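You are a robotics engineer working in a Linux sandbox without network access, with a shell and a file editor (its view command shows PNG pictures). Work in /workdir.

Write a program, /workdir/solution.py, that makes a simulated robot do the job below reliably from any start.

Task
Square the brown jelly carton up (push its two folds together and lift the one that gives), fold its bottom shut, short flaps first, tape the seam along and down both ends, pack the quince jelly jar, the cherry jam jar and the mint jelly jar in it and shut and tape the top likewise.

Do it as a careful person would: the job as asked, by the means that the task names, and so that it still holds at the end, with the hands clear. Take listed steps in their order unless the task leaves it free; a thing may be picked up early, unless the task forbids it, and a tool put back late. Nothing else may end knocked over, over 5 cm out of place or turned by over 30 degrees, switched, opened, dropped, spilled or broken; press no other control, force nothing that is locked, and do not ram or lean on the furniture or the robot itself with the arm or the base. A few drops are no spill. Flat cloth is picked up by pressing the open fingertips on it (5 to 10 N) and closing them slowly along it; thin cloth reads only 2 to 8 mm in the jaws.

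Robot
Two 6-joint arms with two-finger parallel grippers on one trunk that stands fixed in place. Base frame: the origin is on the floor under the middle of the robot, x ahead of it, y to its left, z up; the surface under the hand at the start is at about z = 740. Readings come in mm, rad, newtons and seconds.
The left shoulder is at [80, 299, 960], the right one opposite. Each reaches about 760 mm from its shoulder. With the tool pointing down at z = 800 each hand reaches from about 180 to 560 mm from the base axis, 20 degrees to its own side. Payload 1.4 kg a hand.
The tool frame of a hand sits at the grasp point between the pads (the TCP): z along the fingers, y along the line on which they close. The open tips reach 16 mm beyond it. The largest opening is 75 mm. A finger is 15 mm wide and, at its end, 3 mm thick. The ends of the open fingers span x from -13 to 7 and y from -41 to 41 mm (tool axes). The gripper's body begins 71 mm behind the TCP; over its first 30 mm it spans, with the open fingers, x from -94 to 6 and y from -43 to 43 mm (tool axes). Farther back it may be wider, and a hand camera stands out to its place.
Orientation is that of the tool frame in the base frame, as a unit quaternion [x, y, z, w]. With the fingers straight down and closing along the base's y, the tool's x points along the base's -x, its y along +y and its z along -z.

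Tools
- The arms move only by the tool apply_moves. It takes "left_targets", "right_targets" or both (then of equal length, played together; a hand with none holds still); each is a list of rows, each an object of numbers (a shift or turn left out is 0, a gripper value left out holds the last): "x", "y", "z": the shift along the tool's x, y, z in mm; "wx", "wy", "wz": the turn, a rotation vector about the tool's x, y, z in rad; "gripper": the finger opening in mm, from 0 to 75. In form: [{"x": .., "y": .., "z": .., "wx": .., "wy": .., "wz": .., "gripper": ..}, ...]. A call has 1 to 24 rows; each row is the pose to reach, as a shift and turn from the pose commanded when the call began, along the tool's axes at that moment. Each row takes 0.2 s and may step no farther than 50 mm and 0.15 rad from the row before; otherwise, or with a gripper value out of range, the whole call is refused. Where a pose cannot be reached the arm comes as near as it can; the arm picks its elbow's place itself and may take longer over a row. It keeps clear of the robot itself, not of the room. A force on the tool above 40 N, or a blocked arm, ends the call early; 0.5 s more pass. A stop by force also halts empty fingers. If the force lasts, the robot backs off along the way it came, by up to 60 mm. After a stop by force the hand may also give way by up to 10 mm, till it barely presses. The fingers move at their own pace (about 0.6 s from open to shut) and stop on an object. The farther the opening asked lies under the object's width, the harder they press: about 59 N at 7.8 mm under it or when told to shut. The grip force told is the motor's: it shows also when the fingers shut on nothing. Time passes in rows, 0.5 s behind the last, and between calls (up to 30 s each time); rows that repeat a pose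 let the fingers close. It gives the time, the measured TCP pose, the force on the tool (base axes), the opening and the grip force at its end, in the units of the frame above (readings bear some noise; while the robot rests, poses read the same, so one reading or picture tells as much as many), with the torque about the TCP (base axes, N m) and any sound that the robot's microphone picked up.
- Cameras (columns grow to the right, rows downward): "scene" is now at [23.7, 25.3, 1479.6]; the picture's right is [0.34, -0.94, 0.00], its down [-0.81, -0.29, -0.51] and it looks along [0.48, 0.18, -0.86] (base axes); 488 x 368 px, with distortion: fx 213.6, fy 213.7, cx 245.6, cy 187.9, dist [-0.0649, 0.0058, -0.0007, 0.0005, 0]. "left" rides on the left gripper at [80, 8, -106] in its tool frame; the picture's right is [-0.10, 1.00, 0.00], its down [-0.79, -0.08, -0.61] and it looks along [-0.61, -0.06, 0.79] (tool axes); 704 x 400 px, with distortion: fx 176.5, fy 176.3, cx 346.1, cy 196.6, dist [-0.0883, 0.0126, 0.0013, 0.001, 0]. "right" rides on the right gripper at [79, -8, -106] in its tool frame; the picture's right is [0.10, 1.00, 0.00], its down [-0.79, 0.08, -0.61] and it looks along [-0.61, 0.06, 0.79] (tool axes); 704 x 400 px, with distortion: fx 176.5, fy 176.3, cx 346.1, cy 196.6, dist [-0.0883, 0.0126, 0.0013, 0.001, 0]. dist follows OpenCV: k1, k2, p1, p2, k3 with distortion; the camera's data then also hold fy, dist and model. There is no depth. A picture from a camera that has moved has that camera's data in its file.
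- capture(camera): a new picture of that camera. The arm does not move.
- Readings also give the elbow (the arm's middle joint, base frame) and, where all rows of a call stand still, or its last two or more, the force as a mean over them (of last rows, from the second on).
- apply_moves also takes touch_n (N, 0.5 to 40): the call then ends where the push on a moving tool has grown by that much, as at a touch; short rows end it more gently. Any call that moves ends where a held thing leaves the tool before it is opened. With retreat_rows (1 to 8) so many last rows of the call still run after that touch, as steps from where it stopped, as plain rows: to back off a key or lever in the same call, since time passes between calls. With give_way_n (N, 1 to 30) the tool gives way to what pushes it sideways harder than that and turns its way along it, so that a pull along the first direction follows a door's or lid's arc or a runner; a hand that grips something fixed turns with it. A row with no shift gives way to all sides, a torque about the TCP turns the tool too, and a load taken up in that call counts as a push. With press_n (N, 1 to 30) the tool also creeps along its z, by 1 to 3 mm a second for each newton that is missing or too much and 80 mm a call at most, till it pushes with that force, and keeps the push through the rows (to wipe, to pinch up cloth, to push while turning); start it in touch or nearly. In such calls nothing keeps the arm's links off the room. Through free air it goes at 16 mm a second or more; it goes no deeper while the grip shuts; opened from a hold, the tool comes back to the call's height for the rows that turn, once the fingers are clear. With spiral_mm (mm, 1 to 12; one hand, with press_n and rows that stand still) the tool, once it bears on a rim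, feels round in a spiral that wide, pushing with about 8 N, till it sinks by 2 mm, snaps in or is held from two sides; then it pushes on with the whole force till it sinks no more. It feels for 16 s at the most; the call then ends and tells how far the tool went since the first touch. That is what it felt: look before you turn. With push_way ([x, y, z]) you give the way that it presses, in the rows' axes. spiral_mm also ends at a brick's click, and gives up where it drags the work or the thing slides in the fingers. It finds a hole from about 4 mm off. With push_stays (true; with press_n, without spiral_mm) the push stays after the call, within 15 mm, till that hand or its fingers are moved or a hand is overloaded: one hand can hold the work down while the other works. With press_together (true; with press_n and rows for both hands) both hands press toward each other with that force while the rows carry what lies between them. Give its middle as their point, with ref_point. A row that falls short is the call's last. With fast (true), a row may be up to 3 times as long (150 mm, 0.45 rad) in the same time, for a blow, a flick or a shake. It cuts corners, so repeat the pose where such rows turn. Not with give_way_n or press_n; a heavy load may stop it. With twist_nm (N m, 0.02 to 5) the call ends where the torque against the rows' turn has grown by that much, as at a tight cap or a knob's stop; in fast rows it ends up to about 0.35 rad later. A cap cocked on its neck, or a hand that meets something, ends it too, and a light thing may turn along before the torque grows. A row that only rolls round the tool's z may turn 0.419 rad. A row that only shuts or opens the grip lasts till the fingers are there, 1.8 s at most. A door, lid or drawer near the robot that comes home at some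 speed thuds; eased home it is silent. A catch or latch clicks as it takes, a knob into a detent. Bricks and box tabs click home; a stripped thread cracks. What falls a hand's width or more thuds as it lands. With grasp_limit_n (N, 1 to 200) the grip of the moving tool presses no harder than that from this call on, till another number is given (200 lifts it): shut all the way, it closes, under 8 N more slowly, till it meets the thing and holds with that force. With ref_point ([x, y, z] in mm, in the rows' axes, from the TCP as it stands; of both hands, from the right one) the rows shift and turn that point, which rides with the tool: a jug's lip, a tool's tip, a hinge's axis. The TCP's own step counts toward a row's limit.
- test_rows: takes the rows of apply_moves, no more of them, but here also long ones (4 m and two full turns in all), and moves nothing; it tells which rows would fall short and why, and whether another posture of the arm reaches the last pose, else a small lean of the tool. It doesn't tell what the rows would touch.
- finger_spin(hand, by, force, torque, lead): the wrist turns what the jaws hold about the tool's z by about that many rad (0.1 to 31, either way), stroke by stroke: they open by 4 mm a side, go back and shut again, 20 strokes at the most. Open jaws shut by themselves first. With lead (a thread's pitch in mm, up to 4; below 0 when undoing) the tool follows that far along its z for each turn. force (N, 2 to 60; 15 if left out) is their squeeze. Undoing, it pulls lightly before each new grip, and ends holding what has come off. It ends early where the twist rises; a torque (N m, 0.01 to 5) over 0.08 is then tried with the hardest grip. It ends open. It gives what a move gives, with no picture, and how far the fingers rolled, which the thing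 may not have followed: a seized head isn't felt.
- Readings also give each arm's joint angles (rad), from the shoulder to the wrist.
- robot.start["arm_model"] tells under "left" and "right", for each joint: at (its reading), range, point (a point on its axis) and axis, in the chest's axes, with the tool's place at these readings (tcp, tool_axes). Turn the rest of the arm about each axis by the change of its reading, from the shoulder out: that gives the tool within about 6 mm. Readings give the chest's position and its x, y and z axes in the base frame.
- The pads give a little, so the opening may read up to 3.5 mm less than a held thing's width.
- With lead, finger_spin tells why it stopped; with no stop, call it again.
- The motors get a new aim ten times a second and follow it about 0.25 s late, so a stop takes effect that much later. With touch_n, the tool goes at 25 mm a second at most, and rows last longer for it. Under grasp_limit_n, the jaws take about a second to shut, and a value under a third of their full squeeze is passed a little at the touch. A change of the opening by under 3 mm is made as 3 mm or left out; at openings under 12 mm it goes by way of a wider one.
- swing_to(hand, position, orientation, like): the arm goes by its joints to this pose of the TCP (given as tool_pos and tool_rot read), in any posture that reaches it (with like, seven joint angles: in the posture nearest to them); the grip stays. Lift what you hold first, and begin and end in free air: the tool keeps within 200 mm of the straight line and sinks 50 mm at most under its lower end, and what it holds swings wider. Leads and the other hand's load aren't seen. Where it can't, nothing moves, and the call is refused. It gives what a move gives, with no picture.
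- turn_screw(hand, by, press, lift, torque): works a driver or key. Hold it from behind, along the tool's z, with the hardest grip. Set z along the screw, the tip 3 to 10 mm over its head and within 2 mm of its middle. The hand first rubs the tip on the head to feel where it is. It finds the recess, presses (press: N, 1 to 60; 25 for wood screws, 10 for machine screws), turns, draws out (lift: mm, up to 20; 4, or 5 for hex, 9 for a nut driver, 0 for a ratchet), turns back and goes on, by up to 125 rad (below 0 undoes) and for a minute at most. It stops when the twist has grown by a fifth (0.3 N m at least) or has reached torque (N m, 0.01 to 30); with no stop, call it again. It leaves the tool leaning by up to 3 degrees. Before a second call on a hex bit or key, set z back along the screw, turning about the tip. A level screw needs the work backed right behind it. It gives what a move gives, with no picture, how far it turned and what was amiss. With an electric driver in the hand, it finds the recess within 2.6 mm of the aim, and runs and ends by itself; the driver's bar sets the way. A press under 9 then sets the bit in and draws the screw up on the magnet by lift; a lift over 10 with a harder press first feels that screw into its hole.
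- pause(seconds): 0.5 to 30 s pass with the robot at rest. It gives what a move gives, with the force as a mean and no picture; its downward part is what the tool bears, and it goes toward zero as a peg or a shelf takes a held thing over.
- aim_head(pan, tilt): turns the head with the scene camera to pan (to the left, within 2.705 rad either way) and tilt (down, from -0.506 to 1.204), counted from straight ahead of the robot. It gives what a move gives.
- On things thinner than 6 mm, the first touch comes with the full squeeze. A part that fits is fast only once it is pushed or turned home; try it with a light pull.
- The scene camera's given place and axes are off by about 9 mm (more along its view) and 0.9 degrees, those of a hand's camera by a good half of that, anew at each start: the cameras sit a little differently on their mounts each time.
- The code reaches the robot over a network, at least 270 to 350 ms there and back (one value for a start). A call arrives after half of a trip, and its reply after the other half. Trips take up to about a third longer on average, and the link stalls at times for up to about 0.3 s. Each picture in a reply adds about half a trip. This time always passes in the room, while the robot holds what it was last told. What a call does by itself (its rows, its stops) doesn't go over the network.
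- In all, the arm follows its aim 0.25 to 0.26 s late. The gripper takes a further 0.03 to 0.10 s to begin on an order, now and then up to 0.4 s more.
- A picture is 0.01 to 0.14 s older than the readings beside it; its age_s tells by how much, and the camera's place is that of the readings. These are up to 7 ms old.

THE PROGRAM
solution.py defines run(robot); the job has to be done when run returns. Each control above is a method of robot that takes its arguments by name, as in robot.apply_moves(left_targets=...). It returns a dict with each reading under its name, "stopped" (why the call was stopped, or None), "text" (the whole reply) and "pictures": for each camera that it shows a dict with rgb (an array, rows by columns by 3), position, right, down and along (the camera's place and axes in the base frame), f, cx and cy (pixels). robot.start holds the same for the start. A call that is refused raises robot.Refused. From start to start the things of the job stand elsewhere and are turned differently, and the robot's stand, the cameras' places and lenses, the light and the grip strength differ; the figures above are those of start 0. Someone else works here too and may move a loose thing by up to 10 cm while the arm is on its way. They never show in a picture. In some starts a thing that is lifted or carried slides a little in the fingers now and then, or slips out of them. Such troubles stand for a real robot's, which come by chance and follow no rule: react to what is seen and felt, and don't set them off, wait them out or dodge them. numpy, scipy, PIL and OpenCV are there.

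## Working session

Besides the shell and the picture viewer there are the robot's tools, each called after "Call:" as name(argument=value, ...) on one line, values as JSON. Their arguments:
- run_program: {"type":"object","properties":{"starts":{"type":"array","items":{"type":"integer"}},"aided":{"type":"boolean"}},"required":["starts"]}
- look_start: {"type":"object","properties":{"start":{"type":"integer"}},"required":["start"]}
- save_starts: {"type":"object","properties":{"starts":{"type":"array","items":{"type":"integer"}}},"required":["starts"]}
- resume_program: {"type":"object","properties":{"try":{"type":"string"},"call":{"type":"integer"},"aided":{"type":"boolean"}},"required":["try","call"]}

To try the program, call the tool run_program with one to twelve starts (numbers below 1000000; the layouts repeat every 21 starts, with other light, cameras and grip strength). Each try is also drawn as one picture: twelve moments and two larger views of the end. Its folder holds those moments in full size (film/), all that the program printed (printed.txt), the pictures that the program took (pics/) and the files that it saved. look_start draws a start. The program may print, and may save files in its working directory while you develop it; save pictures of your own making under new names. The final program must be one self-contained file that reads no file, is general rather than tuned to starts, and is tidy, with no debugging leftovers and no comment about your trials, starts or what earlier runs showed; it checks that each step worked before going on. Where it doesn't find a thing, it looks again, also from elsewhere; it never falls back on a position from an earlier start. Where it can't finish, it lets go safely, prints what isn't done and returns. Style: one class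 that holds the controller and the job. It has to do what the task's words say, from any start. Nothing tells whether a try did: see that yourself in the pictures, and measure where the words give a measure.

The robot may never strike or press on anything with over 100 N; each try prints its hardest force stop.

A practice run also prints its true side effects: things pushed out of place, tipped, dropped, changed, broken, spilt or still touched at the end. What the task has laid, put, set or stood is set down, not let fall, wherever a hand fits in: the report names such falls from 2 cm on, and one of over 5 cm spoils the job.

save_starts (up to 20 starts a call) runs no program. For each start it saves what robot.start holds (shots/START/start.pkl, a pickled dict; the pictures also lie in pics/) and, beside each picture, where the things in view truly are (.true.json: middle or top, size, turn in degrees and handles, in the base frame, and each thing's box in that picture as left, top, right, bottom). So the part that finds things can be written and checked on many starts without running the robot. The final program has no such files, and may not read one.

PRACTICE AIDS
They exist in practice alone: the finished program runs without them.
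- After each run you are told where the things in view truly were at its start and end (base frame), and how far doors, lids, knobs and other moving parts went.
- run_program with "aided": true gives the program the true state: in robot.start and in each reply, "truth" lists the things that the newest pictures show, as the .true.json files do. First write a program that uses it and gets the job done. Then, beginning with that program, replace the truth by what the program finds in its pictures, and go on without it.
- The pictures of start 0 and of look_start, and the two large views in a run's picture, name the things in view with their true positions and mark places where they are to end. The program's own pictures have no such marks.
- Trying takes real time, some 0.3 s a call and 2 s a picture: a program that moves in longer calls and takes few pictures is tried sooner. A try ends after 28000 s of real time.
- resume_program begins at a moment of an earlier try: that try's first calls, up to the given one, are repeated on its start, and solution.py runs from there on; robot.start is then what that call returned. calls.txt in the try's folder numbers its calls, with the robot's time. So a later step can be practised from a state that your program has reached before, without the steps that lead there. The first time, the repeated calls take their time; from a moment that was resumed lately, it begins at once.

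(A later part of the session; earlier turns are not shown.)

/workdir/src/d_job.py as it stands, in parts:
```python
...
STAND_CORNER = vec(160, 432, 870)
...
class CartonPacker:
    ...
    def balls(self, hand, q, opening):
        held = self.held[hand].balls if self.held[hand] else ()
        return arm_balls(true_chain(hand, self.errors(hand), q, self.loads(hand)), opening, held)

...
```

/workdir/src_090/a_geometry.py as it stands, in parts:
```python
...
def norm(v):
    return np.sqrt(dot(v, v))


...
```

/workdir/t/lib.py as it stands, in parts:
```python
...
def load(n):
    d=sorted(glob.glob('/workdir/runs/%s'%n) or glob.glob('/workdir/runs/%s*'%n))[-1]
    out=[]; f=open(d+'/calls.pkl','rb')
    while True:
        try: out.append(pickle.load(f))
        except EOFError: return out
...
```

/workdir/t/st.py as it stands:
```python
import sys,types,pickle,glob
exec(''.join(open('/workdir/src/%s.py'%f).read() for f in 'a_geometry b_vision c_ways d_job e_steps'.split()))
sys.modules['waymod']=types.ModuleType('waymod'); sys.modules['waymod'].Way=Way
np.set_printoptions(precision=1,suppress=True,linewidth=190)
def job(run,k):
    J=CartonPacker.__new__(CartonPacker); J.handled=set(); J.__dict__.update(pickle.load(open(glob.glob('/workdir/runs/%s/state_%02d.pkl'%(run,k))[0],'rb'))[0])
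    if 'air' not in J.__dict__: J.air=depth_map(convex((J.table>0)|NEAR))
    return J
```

```bash
cd /workdir; cut -c1-330 runs/093_start181/log.txt | head -120
```

```text
clock: 239.0
left_tool_pos: [284.8, 425.7, 999.5]
left_tool_rot: [0.016, 1.0, 0.016, 0.002]
left_ft_force: [0.2, -0.4, -0.3]
left_moment: [0.05, -0.07, -0.01]
left_grip_width: 75.0
left_finger_force: 0.1
left_joint angles: [-0.419, 0.079, 0.0, 1.667, 1.381, 1.599, -0.45]
left_elbow: [97.0, 316.0, 1223.0]
right_tool_pos: [313.5, -520.5, 822.1]
right_tool_rot: [-0.474, 0.874, 0.053, -0.095]
right_ft_force: [-3.2, 7.8, 32.5]
right_moment: [0.75, 0.55, -0.02]
right_grip_width: 75.0
right_finger_force: 0.5
right_joint angles: [-0.532, 0.565, 0.0, 1.792, 0.974, 1.677, -1.515]
right_elbow: [199.0, -382.0, 1183.1]
right joints allow a turn about the tool's z of: [3.665, -0.349]
chest position: [-0.4, 0.6, 960.0]
chest axes: [[1.0, 0.0, 0.0004], [0.0, 1.0, -0.0008], [-0.0004, 0.0008, 1.0]]
head pan, tilt: [0.0, 1.0]
None
quin[348 533 776] cher[249 575 776] mint[ 307 -523  781]t17 blue[ 589 -306  769]y10
left [-0.42, 0.08, 1.67, 1.38, 1.6, -0.45] [279.6 429.  999.4] [-0.0, 0.0, -1.0] 82.67638712770616
right [-0.53, 0.56, 1.79, 0.97, 1.68, -1.52] [ 333.8 -522.7  820.2] [-0.1, -0.02, -1.0] -13.911093071891877
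    #68 l [280. 429. 999.] lag [ 1.  0. -0.] r [ 334. -523.  820.] lag [-23.   2. -11.] true [397.   -6.8 738.2] -158.9 open 90 tilt 44 
    #69 r [ 339. -522.  950.] lag [-11.  -1. -20.] 
    #70 l [ 280.  430. 1000.] lag [ 0. -1.  0.] 
    #72 r [ 280. -430. 1000.] lag [ -3.  -1. -12.] true [420.3 -22.1 747.6] -124.5 open 2 tilt 1 
withdraw None quin[348 533 776] cher[249 575 776] mint[ 262 -536  767]t90 blue[ 589 -306  769]y10
== 4 make room call 73 t=250 cpu=1
  #74 measure scene 0.95 lying [ 424.3  -11.2 -123.4    2. ] | true [420.3 -22.1 747.6] -124.5 open 2 tilt 1 
  #78 fallen 3 2 [ 280.8 -530.4  767. ] 120 True | quin[348 533 776] cher[249 575 776] mint[ 262 -536  767]t90 blue[ 589 -306  769]y10
    #79 r [ 367. -466.  910.] lag [ 1. -1.  4.] true [420.2 -21.9 747.4] -124.5 open 2 tilt 3 
  #81 fallen 4 2 [ 283.8 -531.1  767. ] 123 True | quin[348 533 776] cher[249 575 776] mint[ 262 -536  767]t90 blue[ 589 -306  769]y10
  #82 fallen 5 2 [ 283.  -530.8  767. ] 122 True | quin[348 533 776] cher[249 575 776] mint[ 262 -536  767]t90 blue[ 589 -306  769]y10
    #84 r [ 283. -486.  958.] lag [ 2.  1. -1.] 
  #86 fallen 6 2 [ 282.2 -530.4  767. ] 122 True | quin[348 533 776] cher[249 575 776] mint[ 262 -536  767]t90 blue[ 589 -306  769]y10
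    #87 r [ 280. -430. 1000.] lag [-0. -1. -1.] true [420.3 -22.1 747.6] -124.5 open 2 tilt 1 
    #88 r [ 254. -485.  852.] lag [1. 2. 1.] true [420.2 -22.1 747.7] -124.5 open 2 tilt 3 
  #88 pick right [ 275.9 -520.2  767. ] z [0.34, -0.55, -0.77] | quin[348 533 776] cher[249 575 776] mint[ 262 -536  767]t90 blue[ 589 -306  769]y10
   !! #89 apply_moves None ["right hand out of reach, approached as far as the arm can: row 3 (row 3: the arm would meet the robot's body; short by 12.0 mm and 0.0 rad)"]
TROUBLE #89 a pose was out of reach ['slide:1578', 'take_stock:1393', 'find_jars:2276', 'find_jars:1362', 'right_jar:1476', 'pick:2285', 'pick:1107', 'close_on:1098', 'follow:984', 'move:981', 'play:2299', 'play:965']
    #91 l [ 280.  430. 1000.] lag [-0.  0.  0.] r [ 257. -488.  831.] lag [-0. -0. -0.] true [420.2 -22.1 747.7] -124.5 open 2 tilt 3 
    #92 r [ 240. -461.  949.] lag [-2.  1. -4.] true [397.   -6.8 738.2] -158.9 open 90 tilt 44 
    #93 r [ 280. -430. 1000.] lag [-2. -1. -1.] true [420.3 -22.1 747.6] -124.5 open 2 tilt 1 
  #99 fallen 3 2 [ 282.2 -530.8  767. ] 117 True | quin[348 533 776] cher[249 575 776] mint[ 262 -536  767]t90 blue[ 589 -306  769]y10
    #100 r [ 315. -365.  890.] lag [ 1. -0.  2.] true [420.2 -21.9 747.3] -124.6 open 2 tilt 1 
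  #102 fallen 4 2 [ 281.9 -530.8  767. ] 117 True | quin[348 533 776] cher[249 575 776] mint[ 262 -536  767]t90 blue[ 589 -306  769]y10
  #103 fallen 5 2 [ 281.9 -530.8  767. ] 117 True | quin[348 533 776] cher[249 575 776] mint[ 262 -536  767]t90 blue[ 589 -306  769]y10
    #105 r [ 360. -460. 1070.] lag [-0.  1. -3.] 
  #107 fallen 6 2 [ 286.  -529.2  767. ] 122 True | quin[348 533 776] cher[249 575 776] mint[ 262 -536  767]t90 blue[ 589 -306  769]y10
    #108 r [ 280. -430. 1000.] lag [ 0. -0.  1.] true [420.3 -22.1 747.6] -124.5 open 2 tilt 1 
    #109 r [ 257. -484.  852.] lag [ 1. -0.  2.] true [420.2 -22.1 747.7] -124.5 open 2 tilt 3 
  #109 pick right [ 279.6 -519.1  767. ] z [0.35, -0.54, -0.77] | quin[348 533 776] cher[249 575 776] mint[ 262 -536  767]t90 blue[ 589 -306  769]y10
   !! #110 apply_moves None ["right hand out of reach, approached as far as the arm can: row 3 (row 3: the arm would meet the robot's body; short by 12.0 mm and 0.0 rad)"]
TROUBLE #110 a pose was out of reach ['slide:1578', 'take_stock:1393', 'find_jars:2276', 'find_jars:1362', 'right_jar:1476', 'pick:2285', 'pick:1107', 'close_on:1098', 'follow:984', 'move:981', 'play:2299', 'play:965']
    #112 l [ 280.  430. 1000.] lag [-0.  0.  0.] r [ 260. -487.  831.] lag [-0.  0. -0.] true [420.2 -22.1 747.7] -124.5 open 2 tilt 3 
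    #113 r [ 243. -460.  949.] lag [-1.  2. -4.] true [397.   -6.8 738.2] -158.9 open 90 tilt 44 
    #114 r [ 280. -430. 1000.] lag [-1.  0. -2.] true [420.3 -22.1 747.6] -124.5 open 2 tilt 1 
  #120 fallen 3 2 [ 282.6 -530.8  767. ] 118 True | quin[348 533 776] cher[249 575 776] mint[ 262 -536  767]t90 blue[ 589 -306  769]y10
    #121 r [ 259. -470.  921.] lag [-1. -2. -0.] true [420.1 -22.  747.1] -124.5 open 2 tilt 5 
  #123 fallen 4 2 [ 280.4 -528.1  767. ] 125 True | quin[348 533 776] cher[249 575 776] mint[ 262 -536  767]t90 blue[ 589 -306  769]y10
  #124 fallen 5 2 [ 280.4 -528.1  767. ] 125 True | quin[348 533 776] cher[249 575 776] mint[ 262 -536  767]t90 blue[ 589 -306  769]y10
    #126 r [ 268. -236.  976.] lag [ 0.  1. -0.] true [420.2 -22.4 746.3] -124.7 open 2 tilt 0 
  #128 fallen 6 2 [ 282.6 -526.2  767. ] 130 True | quin[348 533 776] cher[249 575 776] mint[ 262 -536  767]t90 blue[ 589 -306  769]y10
    #129 r [ 280. -430. 1000.] lag [-0. -1.  0.] true [420.3 -22.1 747.6] -124.5 open 2 tilt 1 
    #130 r [ 263. -503.  864.] lag [1. 0. 1.] true [397.   -6.8 738.2] -158.9 open 90 tilt 44 
  #130 pick right [ 274.9 -517.1  767. ] z [0.18, -0.21, -0.96] | quin[348 533 776] cher[249 575 776] mint[ 262 -536  767]t90 blue[ 589 -306  769]y10
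    #131 r [ 266. -506.  817.] lag [ 1. -0.  3.] true [397.   -6.8 738.2] -158.9 open 90 tilt 44 
    #132 r [ 266. -506.  817.] lag [-0. -0. -0.] true [397.   -6.8 738.2] -158.9 open 90 tilt 44 
    #133 r [ 275. -517.  767.] lag [-1.  1. -1.] true [397.   -6.8 738.2] -158.9 open 90 tilt 44 
    #134 r [ 275. -517.  767.] lag [-1.  1. -2.] true [397.   -6.8 738.2] -158.9 open 90 tilt 44 
    #135 r [ 275. -517.  802.] lag [-1.  3. -5.] true [397.   -6.8 738.2] -158.9 open 90 tilt 44 
    width 53.2
    #136 r [ 370. -494.  801.] lag [-2.  2.  1.] true [420.2 -22.1 747.7] -124.5 open 2 tilt 3 
  #136 release right [ 369.6 -494.   766. ] width 53.2
    #137 r [ 370. -494.  780.] lag [-0. -0.  3.] true [420.2 -22.1 747.7] -124.5 open 2 tilt 3 
    #138 r [ 370. -494.  766.] lag [-4.  2. -0.] true [420.2 -22.1 747.7] -124.5 open 2 tilt 3 
    #139 r [ 370. -494.  766.] lag [-2.  1. -0.] true [420.2 -22.1 747.7] -124.5 open 2 tilt 3 
    #140 r [ 354. -485.  863.] lag [ 0.  2. -2.] true [420.2 -22.1 747.7] -124.5 open 2 tilt 3 
    #141 r [ 280. -430. 1000.] lag [ 2.  0. -4.] true [420.3 -22.1 747.6] -124.5 open 2 tilt 1 
  #146 fallen 3 2 [ 375.9 -500.4  767. ] 143 True | quin[348 533 776] cher[249 575 776] mint[ 357 -513  767]t90 blue[ 589 -306  769]y10
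    #147 r [ 213. -397.  923.] lag [1. 2. 0.] true [420.2 -21.9 747.3] -124.6 open 2 tilt 1 
  #149 fallen 4 2 [ 375.9 -500.4  767. ] 142 True | quin[348 533 776] cher[249 575 776] mint[ 357 -513  767]t90
  #150 fallen 5 2 [ 375.2 -501.5  767. ] 146 True | quin[348 533 776] cher[249 575 776] mint[ 357 -513  767]t90
    #152 r [ 430. -342.  902.] lag [-0.  1.  1.] true [420.3 -22.3 746.9] -124.7 open 2 tilt 1 
  #154 fallen 6 2 [ 377.8 -501.5  767. ] 147 True | quin[348 533 776] cher[249 575 776] mint[ 357 -513  767]t90 blue[ 589 -306  769]y10
    #155 r [ 280. -430. 1000.] lag [-0. -1. -4.] true [420.3 -22.1 746.8] -124.6 open 2 tilt 2 
    #156 r [ 327. -469.  845.] lag [-1. -1. -2.] true [420.2 -22.1 746.7] -124.6 open 2 tilt 2 
  #156 pick right [ 367.7 -494.9  767. ] z [0.62, -0.41, -0.67] | quin[348 533 776] cher[249 575 776] mint[ 357 -513  767]t90 blue[ 589 -306  769]y10
    #157 r [ 335. -474.  802.] lag [1. 0. 0.] true [420.2 -22.1 746.7] -124.6 open 2 tilt 2 
    #158 r [ 335. -474.  802.] lag [1. 1. 0.] true [420.2 -22.1 746.7] -124.6 open 2 tilt 2 
    #159 r [ 368. -495.  767.] lag [-3.  1. -1.] true [420.2 -22.1 746.7] -124.6 open 2 tilt 2 
    #160 r [ 368. -495.  767.] lag [-0.  1.  0.] true [420.2 -22.1 746.7] -124.6 open 2 tilt 2 
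    #161 r [ 368. -495.  802.] lag [-2.  0. -4.] true [420.2 -22.1 746.7] -124.6 open 2 tilt 2 
    width 52.9
    #163 r [ 300. -520.  822.] lag [-1.  1.  1.] true [420.1 -22.2 746.5] -124.6 open 2 tilt 4 
  #163 release right [ 300. -520.  787.] width 52.9
    #164 r [ 300. -520.  801.] lag [-0.  1.  2.] true [420.1 -22.2 746.5] -124.6 open 2 tilt 4 
    #165 r [ 300. -520.  787.] lag [1. 1. 7.] true [420.1 -22.2 746.5] -124.6 open 2 tilt 4 
    #166 r [ 300. -520.  787.] lag [-1.  1.  3.] true [420.1 -22.2 746.5] -124.6 open 2 tilt 4 
    #167 r [ 322. -482.  870.] lag [ 1.  0. -4.] true [420.2 -22.1 746.7] -124.6 open 2 tilt 2 
    #168 r [ 280. -430. 1000.] lag [-1. -1. -2.] true [420.3 -22.1 746.8] -124.6 open 2 tilt 2 
    #174 r [ 353. -417.  951.] lag [-1.  1.  1.] true [420.2 -21.9 747.3] -124.6 open 2 tilt 1 
    #177 r [ 280. -430. 1000.] lag [-0.  0. -3.] true [420.3 -22.1 747.6] -124.5 open 2 tilt 1 
  #177 jars quin[338.4 536.4] cher[239.1 575.6] mint[ 298.  -517.5] | quin[348 533 776] cher[249 575 776] mint[ 278 -526  776] blue[ 589 -306  769]y10
  #178 gun [ 600. -290.  769.] 11 1 | blue[ 589 -306  769]y10
    #179 l [467. 113. 815.] lag [-4. -0.  2.] true [420.2 -22.5 747. ] -124.7 open 2 tilt 0 
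    #180 r [ 375. -136.  815.] lag [-1.  4.  2.] true [420.2 -22.5 747. ] -124.7 open 2 tilt 0 
    #182 l [467. 113. 777.] lag [-1. -2.  4.] r [ 375. -136.  777.] lag [-0.  3.  2.] true [420.2 -22.5 747. ] -124.7 open 2 tilt 0 
    #183 l [467. 113. 765.] lag [-1. -2.  2.] r [ 375. -136.  765.] lag [2. 3. 5.] true [419.9 -22.5 747.3] -124.8 open 2 tilt 0 
    #184 l [387. 107. 765.] lag [-10.  -2.   1.] r [ 447. -151.  765.] lag [ 4. 10.  5.] true [410.9 -22.4 747. ] -88.1 open 2 tilt 0 
    #185 l [387. 107. 815.] lag [-4. -2. -2.] r [ 447. -151.  815.] lag [-2.  3. -3.] true [411.2 -22.6 747. ] -88.3 open 2 tilt 0 
    #186 l [ 280.  430. 1000.] lag [-2.  0. -1.] true [411.2 -22.6 747. ] -88.3 open 2 tilt 0 
    #187 r [ 280. -430. 1000.] lag [-0. -0. -2.] true [411.2 -22.7 748. ] -88.3 open 2 tilt 1 
  #188 measure scene 0.96 lying [414.8 -12.3 -86.9   2. ] | true [411.2 -22.7 748. ] -88.3 open 2 tilt 1 
  #188 jars quin[341.4 533.6] cher[242.9 572.8] mint[ 291.1 -511.8] | quin[348 533 776] cher[249 575 776] mint[ 278 -526  776] blue[ 589 -306  769]y10
== END call 188 t=455
```

```bash
cd /workdir && sed -n '/^def find_lying_jar/,/^def lid_rise/p' src/b_vision.py; grep -n "def slant" -A4 src/b_vision.py; grep -h "meet the robot\|out of reach, appr" runs/0[6-9]*/log.txt | sed 's/.*!! #[0-9]* //' | cut -c1-210 | sort | uniq -c | sort -rn | head -20; cat > tmp/b1.py <<'EOF'
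exec(open('/workdir/t/lib.py').read())
exec(open('/workdir/t/st.py').read())
J=job('091_start181',4); D=load('093_start181')
for k,(name,kw,r) in enumerate(D):
    if name=='apply_moves' and 'meet the robot' in r['text']:
        q=np.delete(r['right_joint angles'],2); c,rad=J.balls('right',q,75); x,y,z=c.T
        base=norm(np.maximum(np.stack([x,np.abs(y),z],-1)-STAND_CORNER,0))-rad
        print(k,q.round(2).tolist(),r['right_tool_pos']); print(base.round(0)); print(c[base.argsort()[:4]])
EOF
python3 tmp/b1.py; grep -l "t90" runs/0[7-9]*/log.txt
```

```text
def find_lying_jar(views, panels, places):
    """The lying jar that fits the views best near one of the places, if any; it is sure if seen from two sides."""
    shown = np.array([in_sight(view, places, 10) & (slant(view, places) < 1.4)
                      & (hits(panels, view.eye, places - view.eye).min(1) > 1) for view in views])
    patches = places[:, None] + 15 * heading(np.arange(0, 360, 45))
    coloured = [sample(np.max(view.jar_colours[:2], 0), project(view, patches)).mean(1) for view in views]
    likely = np.argsort(-(coloured * shown).sum(0) / np.maximum(shown.sum(0), 1))[:150]
    axes = heading(np.arange(0, 360, 20))
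    fits = np.array([lying_jar_fit(view, places[likely, None], axes) for view in views])
    weights = shown[:, likely, None]
    means = (fits * weights).sum(0) / (weights.sum(0) + 0.5)
    k, turned = np.unravel_index(means.argmax(), means.shape)
    place, views = places[likely[k]], [view for view, shows in zip(views, shown[:, likely[k]]) if shows]
    if means.max() < 0.2:
        return None

    def fit(pose):
        return np.mean([lying_jar_fit(view, level(pose, place[2]), heading(pose[2])) for view in views])

    pose, score = climb(fit, np.r_[place[:2], bearing(axes[turned])], vec(3, 3, 5))
    rays = unit(place - vec(*[view.eye for view in views]))
    jar = SimpleNamespace(at=level(pose, place[2]), axis=heading(pose[2]), sure=norm(rays[:, None] - rays).max() > 0.35)
    return jar if score > 0.45 else None


def lid_rise(finds):
211:def slant(view, point):
212-    """How far from straight down the camera looks at a point, as a tangent."""
213-    return norm((point - view.eye)[..., :2]) / (view.eye[2] - point[..., 2])
214-
215-
      2 apply_moves None ['right hand out of reach, approached as far as the arm can: row 1 (row 1: the arm would meet the other arm; short by 36.0 mm and 0.105 rad)']
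      2 apply_moves None ["right hand out of reach, approached as far as the arm can: row 3 (row 3: the arm would meet the robot's body; short by 12.0 mm and 0.0 rad)"]
      2 apply_moves None ["left hand out of reach, approached as far as the arm can: row 2 (row 2: the arm would meet the robot's body; short by 18.0 mm and 0.0 rad)"]
      1 apply_moves None ['right hand out of reach, approached as far as the arm can: row 8 (row 8: the arm would meet the other arm; short by 6.0 mm and 0.017 rad)']
      1 apply_moves None ['right hand out of reach, approached as far as the arm can: row 5 (row 5: the arm would meet the other arm; short by 4.0 mm and 0.017 rad)', 'the left forearm leant on something, up to 7 N']
      1 apply_moves None ['right hand out of reach, approached as far as the arm can: row 1 (row 1: the arm would meet the other arm; short by 9.0 mm and 0.017 rad)', 'the left forearm leant on something, up to 8 N']
      1 apply_moves None ['right hand out of reach, approached as far as the arm can: row 1 (row 1: the arm would meet the other arm; short by 5.0 mm and 0.017 rad)']
      1 apply_moves None ['right hand out of reach, approached as far as the arm can: row 1 (row 1: the arm would meet the other arm; short by 40.0 mm and 0.105 rad)']
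      1 apply_moves None ["right hand out of reach, approached as far as the arm can: row 3 (row 3: the arm would meet the robot's body; short by 4.0 mm and 0.0 rad)"]
      1 apply_moves None ["right hand out of reach, approached as far as the arm can: row 1 (row 1: the arm can't take that pose from this posture; short by 0.0 mm and 0.07 rad)"]
      1 apply_moves None ["left hand out of reach, approached as far as the arm can: row 3 (row 3: the arm would meet the robot's body; short by 24.0 mm and 0.0 rad)"]
      1 apply_moves None ["left hand out of reach, approached as far as the arm can: row 2 (row 2: the arm would meet the robot's body; short by 21.0 mm and 0.0 rad)"]
      1 apply_moves None ["left hand out of reach, approached as far as the arm can: row 2 (row 2: the arm would meet the robot's body; short by 20.0 mm and 0.0 rad)"]
      1 apply_moves None ["left hand out of reach, approached as far as the arm can: row 2 (row 2: the arm would meet the robot's body; short by 19.0 mm and 0.0 rad)"]
      1 apply_moves None ["left hand out of reach, approached as far as the arm can: row 1 (row 1: the arm can't take that pose from this posture; short by 0.0 mm and 0.07 rad)"]
      1    !! None ['right hand out of reach, approached as far as the arm can: row 1 (row 1: the arm would meet the other arm; short by 37.0 mm and 0.035 rad)']
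      1    !! None ['left hand out of reach, approached as far as the arm can: row 1 (row 1: the arm would meet the other arm; short by 33.0 mm and 0.122 rad)']
23 [-0.66, -0.11, 2.71, -0.01, 1.85, 0.33] [244.0, -483.4, 819.5]
[129.  97. 114.  80.  86.  64.  91.  50.  49.  70.  32.   5.  81. 121. 185. 238. 286. 212. 126.  30.]
[[ 188.6 -378.1  860.9]
 [  65.3 -311.1  959.6]
 [ 205.5 -405.2  885.1]
 [ 245.1 -468.4  926.8]]
44 [-0.65, -0.11, 2.71, -0.02, 1.84, 0.33] [246.6, -482.1, 818.7]
[131.  98. 116.  81.  88.  66.  93.  52.  50.  71.  34.   6.  82. 122. 185. 238. 286. 212. 126.  30.]
[[ 190.2 -377.9  860.9]
 [  65.4 -311.   959.6]
 [ 207.4 -404.8  885.1]
 [ 247.7 -467.6  926.9]]
runs/072_start33/log.txt
runs/073_start39/log.txt
runs/077_start11/log.txt
runs/078_start39/log.txt
runs/079_start28/log.txt
runs/079_start68/log.txt
runs/082_start89/log.txt
runs/084_start118/log.txt
runs/089_start154/log.txt
runs/089_start157/log.txt
runs/093_start181/log.txt
```

```bash
cd /workdir; ls; wc -l src/*; cat build.sh; grep -n "def " src/d_job.py src/e_steps.py
```

```text
__pycache__
build.sh
dev
lg.sh
mk.sh
pics
runs
shots
solution.py
src
src_068
src_072
src_073
src_078
src_082
src_083
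src_084
src_088
src_089
src_090
start0
t
tmp
tools_mont.py
v.py
   282 src/a_geometry.py
   447 src/b_vision.py
   103 src/c_ways.py
   563 src/d_job.py
   795 src/e_steps.py
  2190 total
#!/bin/bash
# build.sh final | build.sh dev "LAST=5; RESUME=('063_start6',3); VERBOSE=(6,)"
cd /workdir; cat src/a_geometry.py src/b_vision.py src/c_ways.py src/d_job.py src/e_steps.py > solution.py
if [ "$1" = dev ]; then cat dev/hook.py >> solution.py; echo "LAST=99; RESUME=None; VERBOSE=(); $2" >> solution.py; fi
python3 -m py_compile solution.py; wc -l solution.py
src/d_job.py:40:def convex(cells):
src/d_job.py:44:def depth_map(cells):
src/d_job.py:49:def failure(action, *arguments, **options):
src/d_job.py:61:    def __init__(self, robot):
src/d_job.py:82:    def joints(self, hand):
src/d_job.py:85:    def opening(self, hand):
src/d_job.py:88:    def errors(self, hand):
src/d_job.py:91:    def loads(self, hand):
src/d_job.py:94:    def balls(self, hand, q, opening):
src/d_job.py:98:    def solve(self, hand, p, R, forces=()):
src/d_job.py:101:    def rest(self, hands=HANDS):
src/d_job.py:107:    def aim(self, hand, q, forces=()):
src/d_job.py:112:    def play(self, tracks, **options):
src/d_job.py:135:    def move(self, *stages, step=36, swing=0.12, **options):
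src/d_job.py:151:    def follow(self, hand, *ways, **options):
src/d_job.py:154:    def wait(self, seconds):
src/d_job.py:157:    def settle(self, hand):
src/d_job.py:162:    def felt(self, hand, point=TIP):
src/d_job.py:173:    def things(self, *skip):
src/d_job.py:180:    def clearance(self, hand, q, opening, skip=None):
src/d_job.py:196:    def room(self, hand, options, skip=None):
src/d_job.py:204:    def route(self, hand, start, end, opening):
src/d_job.py:216:        def free(q):
src/d_job.py:238:    def travel(self, hand, way):
src/d_job.py:248:    def renew(self, hand):
src/d_job.py:257:    def park(self, *hands):
src/d_job.py:265:    def close_on(self, hand, way, squeeze):
src/d_job.py:273:    def pick(self, hand, way, squeeze, width, balls, weight, balance):
src/d_job.py:284:    def release(self, hand, way):
src/d_job.py:292:    def put(self, hand, way):
src/d_job.py:298:    def withdraw(self):
src/d_job.py:320:    def look(self, name):
src/d_job.py:332:    def placed(self, view):
src/d_job.py:341:    def viewpoints(self, hand, target, count, direction=None, within=42):
src/d_job.py:361:    def views(self, targets=()):
src/d_job.py:375:    def carton(self):
src/d_job.py:378:    def panels(self):
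src/d_job.py:381:    def carton_frame(self):
src/d_job.py:385:    def expect(self, stance, state):
src/d_job.py:390:    def fit(self, view, stance, state):
src/d_job.py:398:    def measure(self, view):
src/d_job.py:408:    def locate(self):
src/d_job.py:419:    def confirm(self):
src/d_job.py:427:    def find_flat_carton(self):
src/d_job.py:433:    def orient(self):
src/d_job.py:441:    def calibrate(self):
src/d_job.py:465:    def on_map(self, image, points):
src/d_job.py:469:    def survey(self):
src/d_job.py:491:    def find_jars(self):
src/d_job.py:496:        def known(group):
src/d_job.py:499:        def clearness(group):
src/d_job.py:502:        def sure(group):
src/d_job.py:505:        def missing():
src/d_job.py:508:        def targets():
src/d_job.py:543:    def find_fallen_jar(self, views, standing):
src/d_job.py:549:    def find_gun(self):
src/d_job.py:557:    def take_stock(self):
src/e_steps.py:4:    def grasp(self, hand, at, slope, height, skip=None):
src/e_steps.py:12:    def packing_grasp(self, name, at):
src/e_steps.py:17:    def take_jar(self, hand, name, way):
src/e_steps.py:36:    def put_jar(self, hand, name, way):
src/e_steps.py:44:    def free_spots(self, name, costs):
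src/e_steps.py:51:    def shift_jar(self, name, costs):
src/e_steps.py:64:    def right_jar(self, name, jar):
src/e_steps.py:84:    def in_the_way(self, points):
src/e_steps.py:90:    def clear_jars(self):
src/e_steps.py:98:        def depth(points):
src/e_steps.py:111:    def pack(self, name):
src/e_steps.py:129:        def inside(place, z, slope, grip=None):
src/e_steps.py:149:    def place_in_carton(self, point):
src/e_steps.py:155:    def count_as_packed(self, name, views):
src/e_steps.py:168:    def flat_site(self):
src/e_steps.py:171:    def next_slide(self, state):
src/e_steps.py:180:    def slide(self):
src/e_steps.py:190:            def stroke(place, R, opening, force):
src/e_steps.py:214:    def best(self, plans, skip='carton'):
src/e_steps.py:226:    def approach(self, ways):
src/e_steps.py:232:    def lower_folds(self):
src/e_steps.py:238:    def pop_open(self):
src/e_steps.py:243:        def folds(angle, push=0, radius=151, out=2.5, gap=0):
src/e_steps.py:272:    def square_up(self):
src/e_steps.py:274:        def fork(angle, down=0, over=0, out=0):
src/e_steps.py:279:        def stop(back, up, slope=58):
src/e_steps.py:312:    def tip_over(self, inward, reach, grip, roll, start, top, end):
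src/e_steps.py:316:        def hold(at, share=0, gap=0, force=squeeze, line=-EY):
src/e_steps.py:330:    def stand_up(self):
src/e_steps.py:343:    def drag(self, x, y, yaw, tolerance=14):
src/e_steps.py:345:        def pinch(state, side, place, slope, way_round):
src/e_steps.py:373:    def turn_upright(self):
src/e_steps.py:401:    def read_flaps(self, flaps, least, most):
src/e_steps.py:407:    def fold_short_flaps(self):
src/e_steps.py:411:        def push(left, left_force, right, right_force, out=0):
src/e_steps.py:432:    def long_flap(self, hand):
src/e_steps.py:440:    def on_flap(self, flap, angle, out=0, force=None):
src/e_steps.py:446:    def fold_long(self, flaps, beside=lambda angle: {}):
src/e_steps.py:458:    def fold_in_turn(self, left, right):
src/e_steps.py:462:        def near(angle, force=0, out=0, sideways=0):
src/e_steps.py:466:        def brace(angle):
src/e_steps.py:469:        def holding(angle):
src/e_steps.py:481:    def fold_long_flaps(self):
src/e_steps.py:491:        def spread(opening, roll, force, shared=0, slope=50):
src/e_steps.py:509:    def carrying_room(self, start, end, skip='all'):
src/e_steps.py:512:    def fetch_gun(self, goal=None):
src/e_steps.py:535:    def swivel_gun(self, inward):
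src/e_steps.py:548:    def push_gun(self, shift):
src/e_steps.py:563:    def choose_gun_stand(self):
src/e_steps.py:593:    def take_gun(self, grip):
src/e_steps.py:608:    def carry_gun(self, goal):
src/e_steps.py:622:    def home_pose(self, start=None):
src/e_steps.py:629:    def return_gun(self):
src/e_steps.py:642:    def put_gun(self, way, pose):
src/e_steps.py:650:    def seal(self, x):
src/e_steps.py:665:    def tape(self):
src/e_steps.py:671:        def place(along, up):
src/e_steps.py:674:        def roll(along, up, tilt, ahead=0, down=0):
src/e_steps.py:678:        def run(rows, steer=False):
src/e_steps.py:685:        def beside(up, force=NONE):
src/e_steps.py:731:    def gun_shift(self):
src/e_steps.py:741:    def check_tape(self):
src/e_steps.py:760:    def steps(self):
src/e_steps.py:774:    def attempt(self, step, *arguments):
src/e_steps.py:782:    def work(self):
src/e_steps.py:794:def run(robot):
```

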